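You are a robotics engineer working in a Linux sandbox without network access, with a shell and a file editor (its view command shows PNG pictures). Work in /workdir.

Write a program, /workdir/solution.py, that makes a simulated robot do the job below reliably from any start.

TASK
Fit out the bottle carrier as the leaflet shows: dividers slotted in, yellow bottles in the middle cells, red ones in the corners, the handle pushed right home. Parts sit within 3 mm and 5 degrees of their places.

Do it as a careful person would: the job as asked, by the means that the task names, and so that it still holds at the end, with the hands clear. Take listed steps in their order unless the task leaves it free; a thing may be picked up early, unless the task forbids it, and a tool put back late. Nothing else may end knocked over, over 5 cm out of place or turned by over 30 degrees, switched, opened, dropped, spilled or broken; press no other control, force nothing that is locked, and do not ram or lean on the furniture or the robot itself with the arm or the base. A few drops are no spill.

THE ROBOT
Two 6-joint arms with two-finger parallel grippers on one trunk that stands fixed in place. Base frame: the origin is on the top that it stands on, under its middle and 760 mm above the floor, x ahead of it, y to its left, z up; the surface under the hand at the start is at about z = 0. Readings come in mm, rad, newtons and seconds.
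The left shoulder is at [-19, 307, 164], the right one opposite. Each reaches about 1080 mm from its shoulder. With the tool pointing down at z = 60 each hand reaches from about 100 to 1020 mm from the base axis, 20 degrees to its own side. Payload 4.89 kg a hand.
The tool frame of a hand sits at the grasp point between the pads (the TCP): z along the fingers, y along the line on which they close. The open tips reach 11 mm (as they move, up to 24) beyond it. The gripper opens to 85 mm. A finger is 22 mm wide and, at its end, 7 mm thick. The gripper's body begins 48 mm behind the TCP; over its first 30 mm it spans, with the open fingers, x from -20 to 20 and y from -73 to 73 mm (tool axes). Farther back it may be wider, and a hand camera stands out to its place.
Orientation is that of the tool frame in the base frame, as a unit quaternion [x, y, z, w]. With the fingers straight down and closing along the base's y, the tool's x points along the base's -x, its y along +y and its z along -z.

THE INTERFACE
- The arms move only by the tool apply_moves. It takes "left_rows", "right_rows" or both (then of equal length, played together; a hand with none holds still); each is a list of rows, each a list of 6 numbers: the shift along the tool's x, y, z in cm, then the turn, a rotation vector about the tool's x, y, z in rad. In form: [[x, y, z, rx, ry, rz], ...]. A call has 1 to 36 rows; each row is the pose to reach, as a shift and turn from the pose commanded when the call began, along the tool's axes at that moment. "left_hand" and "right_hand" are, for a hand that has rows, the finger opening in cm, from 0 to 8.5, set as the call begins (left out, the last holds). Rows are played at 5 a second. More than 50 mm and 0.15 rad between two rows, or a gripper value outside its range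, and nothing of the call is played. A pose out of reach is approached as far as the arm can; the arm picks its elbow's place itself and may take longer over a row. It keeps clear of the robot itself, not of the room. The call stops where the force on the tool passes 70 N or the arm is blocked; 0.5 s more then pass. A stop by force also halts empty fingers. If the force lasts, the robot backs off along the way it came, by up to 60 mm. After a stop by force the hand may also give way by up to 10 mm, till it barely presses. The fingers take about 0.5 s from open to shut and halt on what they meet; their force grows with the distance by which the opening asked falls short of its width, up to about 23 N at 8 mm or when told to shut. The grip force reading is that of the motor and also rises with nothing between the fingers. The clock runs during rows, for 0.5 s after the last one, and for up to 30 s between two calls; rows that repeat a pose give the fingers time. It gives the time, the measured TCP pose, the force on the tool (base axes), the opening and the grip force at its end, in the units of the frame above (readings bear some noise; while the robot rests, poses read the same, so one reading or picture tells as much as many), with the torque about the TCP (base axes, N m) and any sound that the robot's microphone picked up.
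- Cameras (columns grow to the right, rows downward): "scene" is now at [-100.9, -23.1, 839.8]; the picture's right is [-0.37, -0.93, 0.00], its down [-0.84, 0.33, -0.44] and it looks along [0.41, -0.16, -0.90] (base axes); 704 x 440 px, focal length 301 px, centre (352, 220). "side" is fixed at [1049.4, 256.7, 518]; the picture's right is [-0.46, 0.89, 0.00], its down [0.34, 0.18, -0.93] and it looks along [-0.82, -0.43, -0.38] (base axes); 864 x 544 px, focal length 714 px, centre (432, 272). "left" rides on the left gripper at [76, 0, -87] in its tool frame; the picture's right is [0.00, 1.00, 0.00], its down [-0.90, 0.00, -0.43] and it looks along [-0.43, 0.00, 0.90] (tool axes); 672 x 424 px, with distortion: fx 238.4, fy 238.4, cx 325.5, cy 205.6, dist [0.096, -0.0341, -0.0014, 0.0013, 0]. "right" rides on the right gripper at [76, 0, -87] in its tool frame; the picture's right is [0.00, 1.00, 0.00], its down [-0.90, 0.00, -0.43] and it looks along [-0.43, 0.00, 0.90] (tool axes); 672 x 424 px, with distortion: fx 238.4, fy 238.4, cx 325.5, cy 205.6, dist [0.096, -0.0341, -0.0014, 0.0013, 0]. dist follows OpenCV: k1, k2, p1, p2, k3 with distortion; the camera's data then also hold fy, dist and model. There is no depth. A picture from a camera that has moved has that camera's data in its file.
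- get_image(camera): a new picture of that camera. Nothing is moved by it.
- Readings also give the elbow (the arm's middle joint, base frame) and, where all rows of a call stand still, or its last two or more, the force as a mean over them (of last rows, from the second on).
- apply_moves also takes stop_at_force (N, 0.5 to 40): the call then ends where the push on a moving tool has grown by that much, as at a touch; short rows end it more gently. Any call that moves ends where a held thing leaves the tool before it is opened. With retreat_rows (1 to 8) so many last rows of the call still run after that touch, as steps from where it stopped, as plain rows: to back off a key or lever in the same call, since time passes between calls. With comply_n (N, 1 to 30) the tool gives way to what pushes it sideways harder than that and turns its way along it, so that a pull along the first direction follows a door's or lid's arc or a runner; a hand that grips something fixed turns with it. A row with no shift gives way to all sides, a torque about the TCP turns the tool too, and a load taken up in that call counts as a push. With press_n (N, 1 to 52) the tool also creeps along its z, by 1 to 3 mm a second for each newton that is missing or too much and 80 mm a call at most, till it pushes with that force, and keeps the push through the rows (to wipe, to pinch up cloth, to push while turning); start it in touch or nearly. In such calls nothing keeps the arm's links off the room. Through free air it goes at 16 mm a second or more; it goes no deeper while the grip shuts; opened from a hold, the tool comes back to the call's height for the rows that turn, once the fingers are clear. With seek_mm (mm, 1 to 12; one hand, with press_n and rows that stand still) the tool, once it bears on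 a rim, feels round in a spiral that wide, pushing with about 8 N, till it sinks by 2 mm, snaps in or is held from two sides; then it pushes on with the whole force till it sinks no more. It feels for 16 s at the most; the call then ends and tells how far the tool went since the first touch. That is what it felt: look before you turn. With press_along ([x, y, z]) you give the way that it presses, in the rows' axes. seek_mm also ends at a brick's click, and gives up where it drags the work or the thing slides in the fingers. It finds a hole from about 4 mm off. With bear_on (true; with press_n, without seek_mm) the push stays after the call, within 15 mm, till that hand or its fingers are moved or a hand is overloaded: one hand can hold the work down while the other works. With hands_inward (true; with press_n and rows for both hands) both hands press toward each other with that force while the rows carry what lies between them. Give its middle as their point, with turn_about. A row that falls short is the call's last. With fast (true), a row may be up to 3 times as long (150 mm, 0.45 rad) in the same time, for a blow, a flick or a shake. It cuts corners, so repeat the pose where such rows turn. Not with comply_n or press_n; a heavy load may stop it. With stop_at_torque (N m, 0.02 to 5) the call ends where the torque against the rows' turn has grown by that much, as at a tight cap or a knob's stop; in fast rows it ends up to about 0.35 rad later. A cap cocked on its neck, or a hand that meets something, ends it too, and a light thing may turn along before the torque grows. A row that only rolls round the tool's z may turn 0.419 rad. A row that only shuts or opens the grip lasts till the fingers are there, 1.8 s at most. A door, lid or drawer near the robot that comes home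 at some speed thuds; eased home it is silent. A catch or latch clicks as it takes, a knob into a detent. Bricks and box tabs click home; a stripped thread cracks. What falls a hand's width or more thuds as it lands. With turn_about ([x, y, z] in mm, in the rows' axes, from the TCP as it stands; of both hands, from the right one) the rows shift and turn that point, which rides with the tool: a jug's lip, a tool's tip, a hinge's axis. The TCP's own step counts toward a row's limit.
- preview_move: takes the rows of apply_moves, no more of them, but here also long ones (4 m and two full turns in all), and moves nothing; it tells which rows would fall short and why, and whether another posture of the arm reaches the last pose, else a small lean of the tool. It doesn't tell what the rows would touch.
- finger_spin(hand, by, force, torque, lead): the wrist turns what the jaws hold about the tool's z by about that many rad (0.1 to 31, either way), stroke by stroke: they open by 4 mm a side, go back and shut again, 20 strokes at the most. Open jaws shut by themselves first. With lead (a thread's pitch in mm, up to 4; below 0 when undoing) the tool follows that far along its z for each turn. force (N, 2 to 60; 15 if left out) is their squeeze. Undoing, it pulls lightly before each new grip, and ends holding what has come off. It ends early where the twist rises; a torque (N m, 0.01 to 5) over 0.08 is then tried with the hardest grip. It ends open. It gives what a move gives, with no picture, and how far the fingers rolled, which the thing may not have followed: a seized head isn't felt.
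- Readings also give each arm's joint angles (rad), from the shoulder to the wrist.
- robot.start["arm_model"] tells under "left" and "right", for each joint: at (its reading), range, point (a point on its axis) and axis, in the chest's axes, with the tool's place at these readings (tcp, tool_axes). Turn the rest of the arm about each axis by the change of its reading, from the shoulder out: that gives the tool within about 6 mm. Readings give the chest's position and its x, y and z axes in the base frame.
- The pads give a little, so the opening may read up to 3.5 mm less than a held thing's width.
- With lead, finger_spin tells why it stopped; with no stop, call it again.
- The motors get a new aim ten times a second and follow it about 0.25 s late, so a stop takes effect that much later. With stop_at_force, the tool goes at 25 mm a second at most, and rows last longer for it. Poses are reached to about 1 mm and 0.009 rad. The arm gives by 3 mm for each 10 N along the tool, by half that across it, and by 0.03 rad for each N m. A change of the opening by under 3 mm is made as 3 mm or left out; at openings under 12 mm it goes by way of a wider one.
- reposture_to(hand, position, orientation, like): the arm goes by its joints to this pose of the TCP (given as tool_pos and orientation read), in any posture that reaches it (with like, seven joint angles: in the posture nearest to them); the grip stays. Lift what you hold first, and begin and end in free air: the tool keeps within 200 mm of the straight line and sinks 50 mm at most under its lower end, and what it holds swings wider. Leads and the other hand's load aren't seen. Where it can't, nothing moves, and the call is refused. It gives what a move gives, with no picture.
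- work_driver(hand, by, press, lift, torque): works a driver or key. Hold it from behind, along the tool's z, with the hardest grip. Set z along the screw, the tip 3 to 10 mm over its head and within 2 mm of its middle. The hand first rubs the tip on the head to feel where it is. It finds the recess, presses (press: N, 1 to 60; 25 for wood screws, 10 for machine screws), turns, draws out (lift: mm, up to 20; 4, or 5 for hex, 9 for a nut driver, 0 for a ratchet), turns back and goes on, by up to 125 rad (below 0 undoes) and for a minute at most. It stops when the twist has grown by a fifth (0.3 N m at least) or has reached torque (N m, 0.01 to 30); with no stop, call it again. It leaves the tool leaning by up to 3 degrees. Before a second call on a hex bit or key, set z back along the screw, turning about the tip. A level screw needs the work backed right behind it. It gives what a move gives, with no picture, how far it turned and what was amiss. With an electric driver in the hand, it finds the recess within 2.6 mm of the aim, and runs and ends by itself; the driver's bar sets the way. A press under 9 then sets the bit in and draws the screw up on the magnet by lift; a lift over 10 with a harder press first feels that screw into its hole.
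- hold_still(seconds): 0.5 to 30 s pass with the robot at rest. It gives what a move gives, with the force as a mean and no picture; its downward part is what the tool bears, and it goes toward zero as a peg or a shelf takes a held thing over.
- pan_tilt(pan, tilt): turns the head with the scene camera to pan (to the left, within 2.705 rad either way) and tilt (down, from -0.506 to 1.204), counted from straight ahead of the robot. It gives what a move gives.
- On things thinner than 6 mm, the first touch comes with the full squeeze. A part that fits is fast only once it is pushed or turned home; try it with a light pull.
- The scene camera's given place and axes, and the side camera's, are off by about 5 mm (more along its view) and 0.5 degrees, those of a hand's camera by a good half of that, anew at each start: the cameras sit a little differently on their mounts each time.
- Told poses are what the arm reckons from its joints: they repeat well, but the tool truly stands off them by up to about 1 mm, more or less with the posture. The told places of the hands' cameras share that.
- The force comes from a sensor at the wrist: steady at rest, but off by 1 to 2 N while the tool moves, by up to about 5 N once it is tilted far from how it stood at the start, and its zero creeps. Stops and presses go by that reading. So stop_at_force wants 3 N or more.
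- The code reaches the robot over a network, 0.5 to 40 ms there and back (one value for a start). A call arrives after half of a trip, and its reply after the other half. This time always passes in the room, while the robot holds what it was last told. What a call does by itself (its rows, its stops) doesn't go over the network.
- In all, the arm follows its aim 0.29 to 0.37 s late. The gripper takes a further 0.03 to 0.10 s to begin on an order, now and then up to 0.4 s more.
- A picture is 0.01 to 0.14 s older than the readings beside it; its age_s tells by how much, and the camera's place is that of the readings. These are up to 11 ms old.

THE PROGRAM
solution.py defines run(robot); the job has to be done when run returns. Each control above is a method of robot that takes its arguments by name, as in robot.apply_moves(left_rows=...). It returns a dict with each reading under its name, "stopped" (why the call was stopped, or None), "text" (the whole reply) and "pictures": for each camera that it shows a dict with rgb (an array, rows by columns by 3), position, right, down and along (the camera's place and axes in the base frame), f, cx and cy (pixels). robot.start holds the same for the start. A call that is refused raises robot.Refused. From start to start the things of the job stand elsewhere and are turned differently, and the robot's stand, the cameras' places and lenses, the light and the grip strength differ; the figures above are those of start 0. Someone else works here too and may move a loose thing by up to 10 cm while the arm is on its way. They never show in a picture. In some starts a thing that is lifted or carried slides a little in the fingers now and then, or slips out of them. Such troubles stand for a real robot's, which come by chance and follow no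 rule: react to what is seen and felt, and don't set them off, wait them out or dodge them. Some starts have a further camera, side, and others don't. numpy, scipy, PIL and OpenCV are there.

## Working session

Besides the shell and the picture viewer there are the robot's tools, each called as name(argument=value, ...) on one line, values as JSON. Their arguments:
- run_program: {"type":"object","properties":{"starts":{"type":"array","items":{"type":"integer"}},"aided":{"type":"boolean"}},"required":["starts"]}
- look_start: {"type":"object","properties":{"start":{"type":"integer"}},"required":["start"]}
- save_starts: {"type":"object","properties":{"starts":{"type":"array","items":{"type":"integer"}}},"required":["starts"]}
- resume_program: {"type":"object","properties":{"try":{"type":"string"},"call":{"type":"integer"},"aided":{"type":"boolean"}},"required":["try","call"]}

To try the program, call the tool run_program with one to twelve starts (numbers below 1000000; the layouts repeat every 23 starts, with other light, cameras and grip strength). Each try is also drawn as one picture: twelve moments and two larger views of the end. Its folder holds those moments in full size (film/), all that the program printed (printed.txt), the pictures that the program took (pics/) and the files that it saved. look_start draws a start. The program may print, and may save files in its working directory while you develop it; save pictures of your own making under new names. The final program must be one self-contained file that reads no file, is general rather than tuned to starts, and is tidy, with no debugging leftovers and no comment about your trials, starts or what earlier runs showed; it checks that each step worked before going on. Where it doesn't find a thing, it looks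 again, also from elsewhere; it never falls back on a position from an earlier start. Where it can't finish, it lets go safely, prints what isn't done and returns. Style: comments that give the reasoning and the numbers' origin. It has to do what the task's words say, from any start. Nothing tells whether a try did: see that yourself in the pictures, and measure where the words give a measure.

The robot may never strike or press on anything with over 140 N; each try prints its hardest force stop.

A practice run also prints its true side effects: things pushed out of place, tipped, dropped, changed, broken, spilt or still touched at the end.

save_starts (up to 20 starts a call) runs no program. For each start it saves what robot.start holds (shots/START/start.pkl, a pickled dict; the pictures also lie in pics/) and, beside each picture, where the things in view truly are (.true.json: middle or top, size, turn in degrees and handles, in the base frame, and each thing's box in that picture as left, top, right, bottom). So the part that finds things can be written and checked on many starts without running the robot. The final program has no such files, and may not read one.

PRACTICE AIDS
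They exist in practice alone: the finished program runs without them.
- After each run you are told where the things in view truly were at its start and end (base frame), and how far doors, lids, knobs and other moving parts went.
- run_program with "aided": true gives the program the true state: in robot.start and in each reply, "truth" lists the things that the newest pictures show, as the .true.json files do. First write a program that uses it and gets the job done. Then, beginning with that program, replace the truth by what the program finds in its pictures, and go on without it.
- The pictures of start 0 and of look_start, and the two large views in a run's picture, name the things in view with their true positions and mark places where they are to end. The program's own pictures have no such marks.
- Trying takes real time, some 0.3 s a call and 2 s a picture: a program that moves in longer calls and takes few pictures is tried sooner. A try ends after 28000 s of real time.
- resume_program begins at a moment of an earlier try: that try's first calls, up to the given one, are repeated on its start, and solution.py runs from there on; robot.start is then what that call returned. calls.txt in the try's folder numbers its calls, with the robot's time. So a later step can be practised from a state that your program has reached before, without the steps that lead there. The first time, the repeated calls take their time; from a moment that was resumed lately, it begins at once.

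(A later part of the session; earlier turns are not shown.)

```bash
cd /workdir && ls -la . src dev && cat src/a_geometry.py src/b_parts.py
```

```text
.:
total 72
drwxr-xr-x  8 agent agent  4096 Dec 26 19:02 .
drwxr-xr-x 22 root  root   4096 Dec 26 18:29 ..
drwxr-xr-x  2 agent agent  4096 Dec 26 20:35 dev
drwxr-xr-x  2 agent agent  4096 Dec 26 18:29 pics
drwxr-xr-x 20 agent agent  4096 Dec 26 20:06 runs
drwxr-xr-x 42 agent agent  4096 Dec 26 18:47 shots
-rw-r--r--  1 agent agent 33334 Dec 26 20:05 solution.py
drwxr-xr-x  2 agent agent  4096 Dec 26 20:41 src
drwxr-xr-x  3 agent agent  4096 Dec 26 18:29 start0

dev:
total 3212
drwxr-xr-x 2 agent agent    4096 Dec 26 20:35 .
drwxr-xr-x 8 agent agent    4096 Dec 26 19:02 ..
-rw-r--r-- 1 agent agent    2146 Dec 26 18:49 base0.py
-rw-r--r-- 1 agent agent     794 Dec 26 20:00 dbg.py
-rw-r--r-- 1 agent agent    8714 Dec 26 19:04 exp1.py
-rw-r--r-- 1 agent agent    6586 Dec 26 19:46 exp2.py
-rw-r--r-- 1 agent agent    4774 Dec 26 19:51 exp3.py
-rw-r--r-- 1 agent agent    1506 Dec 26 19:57 fake.py
-rw-r--r-- 1 agent agent     704 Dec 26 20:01 fakerun.py
-rw-r--r-- 1 agent agent    1590 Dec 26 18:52 geo.py
-rw-r--r-- 1 agent agent    3363 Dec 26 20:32 lib.py
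-rw-r--r-- 1 agent agent 2132426 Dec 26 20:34 m.png
-rw-r--r-- 1 agent agent 1029129 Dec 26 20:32 m2.png
-rw-r--r-- 1 agent agent    1774 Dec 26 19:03 reach.py
-rw-r--r-- 1 agent agent     912 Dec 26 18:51 show.py
-rw-r--r-- 1 agent agent   10791 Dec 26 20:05 survey.py
-rw-r--r-- 1 agent agent    1700 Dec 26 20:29 t_bot.py
-rw-r--r-- 1 agent agent     681 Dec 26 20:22 t_cal.py
-rw-r--r-- 1 agent agent    3096 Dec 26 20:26 t_dims.py
-rw-r--r-- 1 agent agent    1066 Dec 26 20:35 t_find.py
-rw-r--r-- 1 agent agent    1141 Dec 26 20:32 t_hand.py
-rw-r--r-- 1 agent agent     519 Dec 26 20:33 t_mask.py
-rw-r--r-- 1 agent agent     644 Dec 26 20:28 t_out.py
-rw-r--r-- 1 agent agent     860 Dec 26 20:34 t_rod.py
-rw-r--r-- 1 agent agent    1087 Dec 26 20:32 t_strip.py
-rw-r--r-- 1 agent agent     761 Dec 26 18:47 truth.py

src:
total 72
drwxr-xr-x 2 agent agent  4096 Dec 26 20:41 .
drwxr-xr-x 8 agent agent  4096 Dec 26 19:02 ..
-rw-r--r-- 1 agent agent  3992 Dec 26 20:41 a_geometry.py
-rw-r--r-- 1 agent agent  3798 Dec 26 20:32 b_parts.py
-rw-r--r-- 1 agent agent  7826 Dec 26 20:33 c_arm.py
-rw-r--r-- 1 agent agent 10278 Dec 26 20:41 d_motion.py
-rw-r--r-- 1 agent agent 16862 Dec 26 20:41 e_vision.py
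-rw-r--r-- 1 agent agent  6351 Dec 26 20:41 f_finding.py
-rw-r--r-- 1 agent agent  7874 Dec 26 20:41 g_scene.py
from functools import cached_property, lru_cache, partial
from itertools import combinations_with_replacement, islice

import cv2
import numpy as np
from scipy.spatial import ConvexHull
from scipy.spatial.distance import cdist
from scipy.spatial.transform import Rotation

# ------------------------------------------------------------------ poses
# A pose is a 4 x 4 matrix in mm; angles are in degrees unless they are rotation vectors.

X, Y, Z = np.eye(3)


def unit(v):
    v = np.asarray(v, float)
    return v / np.maximum(np.linalg.norm(v, axis=-1, keepdims=True), 1e-12)


def cross(a, b):
    return np.array([a[1] * b[2] - a[2] * b[1], a[2] * b[0] - a[0] * b[2], a[0] * b[1] - a[1] * b[0]])


def pose(position=(0, 0, 0), axes=np.eye(3)):
    T = np.eye(4)
    T[:3, :3], T[:3, 3] = axes, position
    return T


def shift(x=0.0, y=0.0, z=0.0):
    return pose((x, y, z))


def rotation(vector):
    return cv2.Rodrigues(np.array(vector, float))[0]


def rotation_vector(R):
    return Rotation.from_matrix(R[:3, :3]).as_rotvec()


def turn(axis, degrees):
    return pose(axes=rotation(unit(axis) * np.radians(degrees)))


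def inverse(T):
    return pose(-T[:3, :3].T @ T[:3, 3], T[:3, :3].T)


def place(T, points):
    return np.asarray(points, float) @ T[:3, :3].T + T[:3, 3]


def heading(v):
    return np.degrees(np.arctan2(v[1], v[0]))


def angle_between(a, b):
    return np.degrees(np.arccos(np.clip(unit(a) @ unit(b), -1, 1)))


def gap(A, B):
    """How far apart two poses are: (mm, degrees)."""
    return np.linalg.norm(A[:3, 3] - B[:3, 3]), np.degrees(np.linalg.norm(rotation_vector(A[:3, :3].T @ B[:3, :3])))


def hand_down(position, yaw=0.0, lean=0.0, roll=0.0):
    """Fingers down. At yaw 0 they close along y and the camera is on the -x side; lean > 0 lifts the camera."""
    return pose(position) @ turn(Z, yaw) @ turn(Y, 180 + lean) @ turn(X, roll)


# ------------------------------------------------------------------ shapes


class Solid:
    """A convex body, as its face planes (n . p + d <= 0 inside) and its corners."""

    def __init__(self, corners):
        hull = ConvexHull(corners)
        self.corners = np.asarray(corners, float)[hull.vertices]
        self.planes = np.unique(hull.equations.round(6) + 0.0, axis=0)
        # Planes that only touch its edges and corners make distances nearly exact there, too.
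        normals = self.planes[:, :3]
        if len(normals) <= 10:
            sums = np.array([sum(some) for count in (2, 3) for some in combinations_with_replacement(normals, count)])
            normals = np.unique(unit(sums[np.linalg.norm(sums, axis=1) > 0.1]).round(6) + 0.0, axis=0)
        self.bounds = np.c_[normals, -(normals @ self.corners.T).max(1)]
        self.middle = (self.corners.min(0) + self.corners.max(0)) / 2
        self.radius = np.linalg.norm(self.corners - self.middle, axis=1).max()

    def distance(self, points):
        """Never more than the true distance; below zero inside."""
        return (points @ self.bounds[:, :3].T + self.bounds[:, 3]).max(-1)

    def hides(self, eye, points, skin):
        """Which points lie behind this body, grown by skin, as seen from the eye."""
        rays = points - eye
        start = self.planes[:, :3] @ eye + self.planes[:, 3] - skin
        rate = rays @ self.planes[:, :3].T
        rate[np.abs(rate) < 1e-9] = 1e-9
        crossing = -start / rate
        enter = np.where(rate < 0, crossing, 0).max(1)
        leave = np.where(rate > 0, crossing, 1).min(1)
        return np.maximum(enter, 0) < np.minimum(leave, 1)


def box(xs, ys, zs):
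    return Solid([(x, y, z) for x in xs for y in ys for z in zs])


def lathe(profile, sides=12):
    """A convex body of revolution about z from (radius, z) pairs; its flats touch the true surface."""
    a = np.arange(sides) * 2 * np.pi / sides
    return Solid([(r / np.cos(np.pi / sides) * c, r / np.cos(np.pi / sides) * s, z)
                  for r, z in profile for c, s in zip(np.cos(a), np.sin(a))])
# ------------------------------------------------------------------ the parts
# All sizes were measured on the parts themselves. Each part's origin is the middle of its foot, its x runs
# along its length. The handle's origin is its tip, and its z runs towards the knob.

FLOOR = 8.0             # top of the carrier's bottom
WALL_TOP = 82.0
END_INNER, END_OUTER, END_TOP = 96.0, 106.0, 220.0
HALF_INNER, HALF_OUTER = 63.0, 71.0
END_SHAPE = [(71, 0), (71, 82), (22, 179.5), (22, 212), (14, 220)]  # an end board's half width over its height
HOLE_HEIGHT = 199.0
CELL = 66.0             # 60 mm cell + 6 mm divider
SHEET, CHAMFER = 6.0, 2.0
SLOT_WIDTH, SLOT_DEPTH = 7.0, 38.0
SHEET_SIZE = {"long": (191.0, 75.0), "short": (125.0, 92.0)}
SLOTS = {"long": (-CELL / 2, CELL / 2), "short": (0.0,)}
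BOTTLE_RADIUS, BOTTLE_HEIGHT, CAP_RADIUS, CAP_FOOT, LIQUID_TOP = 28.0, 165.0, 15.4, 150.0, 108.0
ROD_RADIUS, ROD_LENGTH, KNOB_RADIUS, HANDLE_LENGTH = 8.0, 223.0, 13.0, 242.0
BOARD_TOP = 14.0        # the two boards on which the parts are laid out
CRADLE = 31.0           # height of the handle's axis on its board

# Turned shapes as (radius, z) from bottom to top. Above its filling the bottle's glass hardly shows.
FILLING = [(25, 0), (BOTTLE_RADIUS, 3), (BOTTLE_RADIUS, 86), (24, 97), (19.4, LIQUID_TOP)]
CAP = [(CAP_RADIUS, CAP_FOOT), (CAP_RADIUS, BOTTLE_HEIGHT)]
ROD = [(ROD_RADIUS - 3, 0), (ROD_RADIUS, 3), (ROD_RADIUS, ROD_LENGTH)]
KNOB = [(KNOB_RADIUS, ROD_LENGTH), (KNOB_RADIUS, HANDLE_LENGTH - 3), (KNOB_RADIUS - 3, HANDLE_LENGTH)]
TURNED = {"bottle": (FILLING, CAP), "handle": (ROD, KNOB)}


def carrier_solids():
    solids = [box((-END_INNER, END_INNER), (-HALF_INNER, HALF_INNER), (0, FLOOR))]
    for s in (-1, 1):
        xs = (s * END_INNER, s * END_OUTER)
        solids.append(box((-END_INNER, END_INNER), (s * HALF_INNER, s * HALF_OUTER), (0, WALL_TOP)))
        solids.append(Solid([(x, t * y, z) for x in xs for t in (-1, 1) for y, z in END_SHAPE[:3]]))
        solids.append(Solid([(x, t * y, z) for x in xs for t in (-1, 1) for y, z in END_SHAPE[2:]]))
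    return solids


def leaves(kind):
    """A divider's stretches between its slots, each as the (x, z) of its eight corners, anticlockwise from the foot."""
    length, height = SHEET_SIZE[kind]
    cuts = [-length / 2, *(slot + s * SLOT_WIDTH / 2 for slot in SLOTS[kind] for s in (-1, 1)), length / 2]
    return [[(a + CHAMFER, 0), (b - CHAMFER, 0), (b, CHAMFER), (b, height - CHAMFER), (b - CHAMFER, height),
             (a + CHAMFER, height), (a, height - CHAMFER), (a, CHAMFER)] for a, b in zip(cuts[::2], cuts[1::2])]


def sheet_solids(kind):
    height = SHEET_SIZE[kind][1]
    web = (0, height - SLOT_DEPTH) if kind == "long" else (SLOT_DEPTH, height - CHAMFER)
    return [*(Solid([(x, s * SHEET / 2, z) for x, z in leaf for s in (-1, 1)]) for leaf in leaves(kind)),
            box((SLOTS[kind][0] - SLOT_WIDTH, SLOTS[kind][-1] + SLOT_WIDTH), (-SHEET / 2, SHEET / 2), web)]


SOLIDS = {
    "carrier": carrier_solids(),
    "long": sheet_solids("long"),
    "short": sheet_solids("short"),
    "bottle": [lathe([(28, 0), (28, 90), (24, 108), (14, 136)]), lathe([(16, 136), (16, BOTTLE_HEIGHT)])],
    "handle": [lathe(ROD), lathe(KNOB)],
    "mast": [box((-130, 80), (-60, 60), (0, 115)),
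             Solid([(x + dx, dy, z) for x, z in ((0, 100), (-110, 900)) for dx in (-25, 25) for dy in (-25, 25)])],
}
# What blocks the view: the same bodies, but of turned parts only a core that leaves their own outline free.
OPAQUE = SOLIDS | {kind: [lathe([(0.94 * r, z) for r, z in shape]) for shape in shapes] for kind, shapes in TURNED.items()}


class Thing:
    """Something that has been located."""

    def __init__(self, kind, where, colour=None):
        self.kind, self.pose, self.colour = kind, where, colour
```

```bash
cd /workdir && cat src/c_arm.py src/d_motion.py
```

```text
# ------------------------------------------------------------------ the arms

HANDS = ("left", "right")
SIDE = {"left": 1, "right": -1}
OTHER = {"left": "right", "right": "left"}


def beads(a, b, radius, spacing):
    """Balls (x, y, z, radius) in a row from a to b."""
    n = max(2, int(np.ceil(np.linalg.norm(np.subtract(b, a)) / spacing)) + 1)
    return np.c_[np.linspace(a, b, n), np.full(n, radius)]


def place_balls(T, balls):
    return np.c_[place(T, balls[:, :3]), balls[:, 3]]


def tip_reach(opening):
    """How far the finger tips reach beyond the TCP: 24 mm shut, 11 mm open."""
    return 24 - 13 * (opening / 85) ** 2.5


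def finger_balls(opening):
    """The two finger tips: 22 mm wide, 7 mm thick at the end and 14 mm thick from 6 mm further up."""
    tip, w = tip_reach(opening), opening / 2
    rows = [beads((x, s * (w + 3.5), tip - 3), (x, s * (w + 3.5), tip - 35), 3.5, 6) for s in (-1, 1) for x in (-7.5, 0, 7.5)]
    rows += [beads((0, s * (w + 8), tip - 12), (0, s * (w + 8), tip - 40), 7, 7) for s in (-1, 1)]
    return np.vstack(rows)


def hand_balls(opening):
    """The gripper behind its finger tips, with the camera on +x and the plug housing on -x."""
    tip, w = tip_reach(opening), opening / 2
    knuckle = np.array([0, 57 + 9 * (opening / 85) ** 0.7, -66 - 22 * opening / 85])
    rows = []
    for s in (-1, 1):
        mirror = np.array([1, s, 1])
        for x in (-7, 7):
            rows.append(beads(mirror * (x, w + 8, tip - 46), mirror * (x, w + 24, tip - 51), 8, 8))
            rows.append(beads(mirror * (1.5 * x, w + 9, tip - 52), mirror * (1.5 * x, 14, -76), 10, 10))
            rows.append(beads(mirror * (x, w + 26, tip - 52), mirror * knuckle + (x, 0, 0), 8, 9))
            rows.append(beads(mirror * (1.8 * x, 4, -62), mirror * (1.8 * x, 14, -62), 9, 10))
        rows.append(beads(mirror * knuckle, mirror * (0, 30, -90), 10, 10))
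        rows.append(beads(mirror * (0, 8, -68), mirror * (0, 26, -92), 19, 12))
        rows.append(beads((-46, 6 * s, -95), (-46, 6 * s, -115), 14, 10))
        rows.append(beads((76, 5 * s, -100), (87, 5 * s, -104), 17, 10))
        rows.append(beads((20, 20 * s, -118), (-20, 20 * s, -118), 15, 13))
    rows += [beads((35, 0, -124), (72, 0, -108), 9, 10), beads((0, 0, -135), (0, 0, -200), 39, 16)]
    return np.vstack(rows)


@lru_cache(maxsize=None)
def gripper_balls(opening):
    return np.vstack([finger_balls(opening), hand_balls(opening)])


def sheet_balls(size):
    return np.vstack([beads((3 - size[0] / 2, 0, z), (size[0] / 2 - 3, 0, z), 3, 9) for z in np.linspace(3, size[1] - 3, 4)])


PART_BALLS = {
    "long": sheet_balls(SHEET_SIZE["long"]),
    "short": sheet_balls(SHEET_SIZE["short"]),
    "bottle": np.vstack([beads((0, 0, 28), (0, 0, 88), 28, 12), beads((0, 0, 120), (0, 0, 150), 16, 10),
                         [(21 * np.cos(a), 21 * np.sin(a), 7, 7) for a in np.arange(12) * np.pi / 6]]),
    "handle": np.vstack([beads((0, 0, 8), (0, 0, ROD_LENGTH), ROD_RADIUS, 10), [(0, 0, 231, KNOB_RADIUS)]]),
}


class Arm:
    """Kinematics of one arm in its usual posture (elbow up, wrist ahead), sized from robot.start["arm_model"]."""

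    def __init__(self, hand, model, chest):
        self.side = SIDE[hand]
        points, axes = np.array(model["point"]), np.array(model["axis"])
        self.base = points[0] + chest
        self.range = np.delete(np.array(model["range"]), 2, axis=0)
        across = unit(axes[1])
        self.upper = np.linalg.norm(np.cross(points[3] - points[1], across))
        self.fore = np.linalg.norm(np.cross(points[4] - points[3], across))
        self.shoulder_out, self.fore_out, self.wrist_out = (abs((points[k] - points[0]) @ across) for k in (1, 4, 5))
        self.wrist = abs((points[6] - points[5]) @ axes[5])
        self.hand = abs((np.array(model["tcp"]) - points[5]) @ axes[6])

    def frame(self, pan):
        """The arm's forward direction and the direction in which its shoulder stands out."""
        h = -self.side * pan
        return np.array([np.cos(h), np.sin(h), 0]), self.side * np.array([np.sin(h), -np.cos(h), 0])

    def joints(self, T):
        """The six joint angles for this tool pose, or None where it is out of reach or near a joint's end."""
        along = T[:3, 2]
        centre = T[:3, 3] - self.hand * along - self.base
        reach = np.hypot(*centre[:2])
        if reach < self.wrist_out + 25:
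            return None
        pan = -self.side * np.arctan2(centre[1], centre[0]) - np.arcsin(self.wrist_out / reach)
        ahead, out = self.frame(pan)
        if abs(along @ out) > 0.93:         # within 20 degrees of the wrist's singular posture
            return None
        link = unit(-self.side * cross(along, out))
        forward, up = (centre - self.wrist * link) @ ahead, centre[2] - self.wrist * link[2]
        cosine = (forward ** 2 + up ** 2 - self.upper ** 2 - self.fore ** 2) / (2 * self.upper * self.fore)
        if abs(cosine) > 0.95:              # within 18 degrees of a straight or folded elbow
            return None
        elbow = np.arccos(cosine)
        lift = np.arctan2(forward, up) - np.arctan2(self.fore * np.sin(elbow), self.upper + self.fore * cosine)
        pitch = lift + elbow - np.arctan2(link @ ahead, link[2]) + np.pi / 2
        roll = -self.side * np.arctan2(T[:3, 1] @ link, -T[:3, 0] @ link)
        q = np.array([pan, lift, elbow, pitch, np.arccos(along @ out), roll])
        return q if np.all((q > self.range[:, 0] + 0.08) & (q < self.range[:, 1] - 0.08)) else None

    def skeleton(self, q):
        """The direction in which the shoulder stands out, the elbow, the forearm's end and the wrist link's direction."""
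        ahead, out = self.frame(q[0])
        elbow = self.base + self.upper * (np.sin(q[1]) * ahead + np.cos(q[1]) * Z)
        end = elbow + self.fore * (np.sin(q[1] + q[2]) * ahead + np.cos(q[1] + q[2]) * Z)
        slope = q[1] + q[2] - q[3] + np.pi / 2
        return out, elbow, end, np.sin(slope) * ahead + np.cos(slope) * Z

    def tool(self, q):
        out, _, end, link = self.skeleton(q)
        along = np.cos(q[4]) * out - self.side * np.sin(q[4]) * cross(out, link)
        y = -self.side * np.sin(q[5]) * link - np.cos(q[5]) * cross(along, link)
        return pose(end + self.wrist_out * out + self.wrist * link + self.hand * along, np.array([cross(y, along), y, along]).T)

    def links(self, q):
        """Balls that cover the arm (radii of a UR5e's housings): foot to elbow, and forearm to wrist."""
        out, elbow, end, link = self.skeleton(q)
        wrist = end + self.wrist_out * out
        inner = [beads(self.base * (1, 1, 0) + 60 * Z, self.base + 15 * Z, 64, 40),
                 beads(self.base, self.base + (self.shoulder_out + 20) * out, 62, 25),
                 beads(self.base + self.shoulder_out * out, elbow + self.shoulder_out * out, 52, 40),
                 beads(elbow + 15 * out, elbow + (self.shoulder_out + 10) * out, 60, 40)]
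        outer = [beads(elbow + self.fore_out * out, end + self.fore_out * out, 42, 35),
                 beads(end - 15 * out, wrist, 43, 30), beads(wrist - 15 * link, wrist + self.wrist * link, 43, 30)]
        return np.vstack(inner), np.vstack(outer)


def clearance(balls, things, beyond=60.0):
    """The least distance from the balls to the things; beyond where all are farther."""
    least = beyond
    for thing in things:
        local = (balls[:, :3] - thing.pose[:3, 3]) @ thing.pose[:3, :3]
        for solid in SOLIDS[thing.kind]:
            near = np.linalg.norm(local - solid.middle, axis=1) - balls[:, 3] - solid.radius < least
            if near.any():
                least = min(least, (solid.distance(local[near]) - balls[near, 3]).min())
    return least


def ball_gap(a, b):
    return (cdist(a[:, :3], b[:, :3]) - a[:, None, 3] - b[None, :, 3]).min()
# ------------------------------------------------------------------ moving

# A parked hand is high up and points ahead, which keeps its whole arm out of the other one's way.
PARK = {hand: hand_down((400, 286 * SIDE[hand], 730), 0, -60) for hand in HANDS}
ARM_GAP = 55.0          # the controller halts when the model's balls of the two arms are 36 mm apart
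SELF_GAP = 25.0


class Stuck(Exception):
    """The job cannot go on from here."""


def raised(T, z):
    return pose((T[0, 3], T[1, 3], z), T[:3, :3])


def between(A, B, share):
    turned = rotation(share * rotation_vector(A[:3, :3].T @ B[:3, :3]))
    return pose(A[:3, 3] + share * (B[:3, 3] - A[:3, 3]), A[:3, :3] @ turned)


def level_swing(arm, A, B):
    """A way from A to B (a function of the share covered) that turns only about the vertical, so that a load stays
    upright. It curves round the arm's foot, and turns whichever way the wrist's range allows. None if neither does."""
    a, b = (complex(*(T[:3, 3] - arm.base)[:2]) for T in (A, B))
    least = (heading(B[:3, 1]) - heading(A[:3, 1]) + 180) % 360 - 180
    for yaw in (least, least - np.copysign(360, least)):
        def at(share):
            out = a * (b / a) ** share
            axes = (turn(Z, share * yaw) @ between(A, turn(Z, -yaw) @ B, share))[:3, :3]
            return pose((arm.base[0] + out.real, arm.base[1] + out.imag, A[2, 3] + share * (B[2, 3] - A[2, 3])), axes)

        joints = [arm.joints(at(share)) for share in np.linspace(0, 1, 25)]
        if all(q is not None for q in joints) and np.abs(np.diff(joints, axis=0)).max() < 1:
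            return at
    return None


def glide(arm, A, B, step=45.0, twist=7.5, loaded=False):
    """Poses from A to B, at most step mm and twist degrees apart, that start and end gently. None if out of reach.

    A short way is straight. A long one with an empty hand is even in the joints, which keeps it within their ranges."""
    qa, qb = arm.joints(A), arm.joints(B)
    if qa is None or qb is None:
        return None
    if gap(A, B)[1] < 35 and np.linalg.norm((B - A)[:2, 3]) < 180 and abs(qb[5] - qa[5]) < 2:
        at, shares = partial(between, A, B), np.linspace(0, 1, 2)
    else:
        at, shares = level_swing(arm, A, B) if loaded else lambda share: arm.tool(qa + share * (qb - qa)), np.linspace(0, 1, 25)
    if at is None:
        return None
    coarse = [at(share) for share in shares]
    effort = np.cumsum([0] + [np.max(np.divide(gap(P, Q), (step, twist))) + 1e-6 for P, Q in zip(coarse, coarse[1:])])
    count = int(np.ceil(effort[-1])) + 2
    speed = np.minimum(3, np.minimum(np.arange(count) + 1, count - np.arange(count)))
    return [at(share) for share in np.interp(np.cumsum(speed) / speed.sum() * effort[-1], effort, shares)]


class Body:
    """The two arms. Long moves are checked against the things that are known before they are played."""

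    def __init__(self, robot):
        self.robot, self.now = robot, robot.start
        self.arms = {hand: Arm(hand, self.now["arm_model"][hand], np.array(self.now["chest position"])) for hand in HANDS}
        self.aim = {hand: self.tool(hand) for hand in HANDS}    # the commanded pose, from which rows count
        self.things = []                                        # all that has been located
        self.load = {hand: None for hand in HANDS}              # (thing, the tool's pose in the thing's frame)
        self.parked = {hand: np.vstack([*arm.links(arm.joints(PARK[hand])), place_balls(PARK[hand], gripper_balls(85))])
                       for hand, arm in self.arms.items()}

    def tool(self, hand):
        return pose(self.now[hand + "_tool_pos"], Rotation.from_quat(self.now[hand + "_orientation"]).as_matrix())

    def width(self, hand):
        return self.now[hand + "_width"]

    def joints(self, hand):
        return np.delete(self.now[hand + "_joint angles"], 2)   # the third entry is a dummy

    def balls(self, hand):
        """The whole arm as it stands."""
        return np.vstack([*self.arms[hand].links(self.joints(hand)), place_balls(self.tool(hand), gripper_balls(self.width(hand)))])

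    def room(self, hand, poses, opening, load=None, but=(), floor=-np.inf, other=None):
        """The least clearance of the arm, its hand and its load over these tool poses; gives up below floor.

        The other arm counts as parked, unless its balls are given."""
        things = [thing for thing in self.things if thing not in but and not (load and thing is load[0])]
        other = self.parked[OTHER[hand]] if other is None else other
        own = gripper_balls(opening)
        if load:
            own = np.vstack([own, place_balls(inverse(load[1]), PART_BALLS[load[0].kind])])
        least = 40.0
        for T in poses:
            q = self.arms[hand].joints(T)
            if q is None:
                return -np.inf
            inner, outer = self.arms[hand].links(q)
            front = np.vstack([outer, place_balls(T, own)])
            least = min(clearance(np.vstack([inner, front]), things, least), (front[:, 2] - front[:, 3]).min() + 2,
                        ball_gap(inner, front[len(outer):]) - SELF_GAP, ball_gap(other, np.vstack([inner, front])) - ARM_GAP)
            if least < floor:
                break
        return least

    def play(self, hand, poses, opening=None, touch=None):
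        """One call. Returns None if the hand got there, else "touched", "lost" or "short"."""
        back = inverse(self.aim[hand])
        call = {hand + "_rows": [[*map(float, (back @ T)[:3, 3] / 10), *map(float, rotation_vector(back @ T))] for T in poses]}
        if opening is not None:
            call[hand + "_hand"] = float(opening) / 10
        if touch:
            call["stop_at_force"] = touch
        self.now = self.robot.apply_moves(**call)
        stopped, off = self.now["stopped"], gap(self.tool(hand), poses[-1])
        if stopped or off[0] > 8 or off[1] > 3:
            self.aim[hand] = self.tool(hand)
            return "short" if not stopped else "touched" if "force" in stopped else "lost"
        # Rows count from the controller's own aim, which is not told; leaning on the reading keeps ours from drifting.
        self.aim[hand] = between(poses[-1], self.tool(hand), 0.3)
        return None

    def follow(self, hand, legs, opening=None, touch=None):
        """Play lists of poses, as many to a call as fit. The last row is repeated, as the arm lags by a third of a second."""
        calls = [[]]
        for leg in legs:
            for piece in np.array_split(np.array(leg), len(leg) // 36 + 1):
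                if len(calls[-1]) + len(piece) > 35:
                    calls.append([])
                calls[-1] += list(piece)
        for poses in calls:
            trouble = self.play(hand, poses + poses[-1:], opening, touch)
            if trouble:
                return trouble
        return None

    def legs(self, hand, start, goals, step=45.0, twist=7.5):
        legs = [glide(self.arms[hand], A, B, step, twist, bool(self.load[hand])) for A, B in zip([start, *goals], goals)]
        return None if any(leg is None for leg in legs) else legs

    def go(self, hand, *goals, step=45.0, twist=7.5, opening=None, touch=None):
        """Straight from pose to pose, unchecked: for short moves whose room was checked when they were chosen."""
        legs = self.legs(hand, self.aim[hand], goals, step, twist)
        return "short" if legs is None else self.follow(hand, legs, opening, touch)

    def grip(self, hand, opening):
        """Four rows and the half second after them cover the fingers' travel and their latest start."""
        return self.play(hand, [self.aim[hand]] * 4, opening)

    def route(self, hand, goal, opening):
        """Legs of the first way to the goal that keeps 20 mm clear (or as much as its ends do), else of the clearest."""
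        start, load, other = self.aim[hand], self.load[hand], self.balls(OTHER[hand])
        wanted = min(20.0, self.room(hand, [start, goal], opening, load, other=other) - 1)
        ways = [[goal]]
        for z in (max(start[2, 3], goal[2, 3]), 300, 350, 410, 480, 560):
            up, over = raised(start, max(z, start[2, 3])), raised(goal, max(z, goal[2, 3]))
            ways.append([up, over, goal])
            # Near its own foot an arm has little room, so a way may bend outwards.
            outside = (420, (start[1, 3] + goal[1, 3]) / 2, max(up[2, 3], over[2, 3]))
            ways += [[up, pose(outside, T[:3, :3]), over, goal] for T in ((up, over) if load else (hand_down(outside),))]
        best, most = None, min(5.0, wanted - 2)
        for way in ways:
            way = [B for A, B in zip([start, *way], way) if max(gap(A, B)) > 0.01] or [goal]
            legs = self.legs(hand, start, way)
            room = -np.inf if legs is None else self.room(hand, sum(legs, []), opening, load, floor=most, other=other)
            if room > most:
                best, most = legs, room
                if room >= wanted:
                    break
        return best

    def travel(self, hand, goal, opening=None):
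        """Go to the goal round everything that is known, after sending the other arm away. Returns as play does."""
        if goal is not PARK[hand]:
            self.park(OTHER[hand])
        legs = self.route(hand, goal, max(self.width(hand), opening or 0))
        return "short" if legs is None else self.follow(hand, legs, opening)

    def park(self, hand):
        if gap(self.tool(hand), PARK[hand])[0] < 20:
            return
        usual = self.arms[hand].joints(self.tool(hand))
        if usual is None or np.abs(usual - self.joints(hand)).max() > 0.2:
            self.reposture(hand, PARK[hand])
        elif self.travel(hand, PARK[hand]) and not self.load[hand]:
            raise Stuck(f"the {hand} arm could not get out of the way")

    def reposture(self, hand, goal):
        """From an unusual posture, by the joints, into the usual one."""
        self.now = self.robot.reposture_to(hand=hand, position=goal[:3, 3].tolist(),
                                           orientation=Rotation.from_matrix(goal[:3, :3]).as_quat().tolist(),
                                           like=np.insert(self.arms[hand].joints(goal), 2, 0).tolist())
        self.aim[hand] = self.tool(hand)
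```

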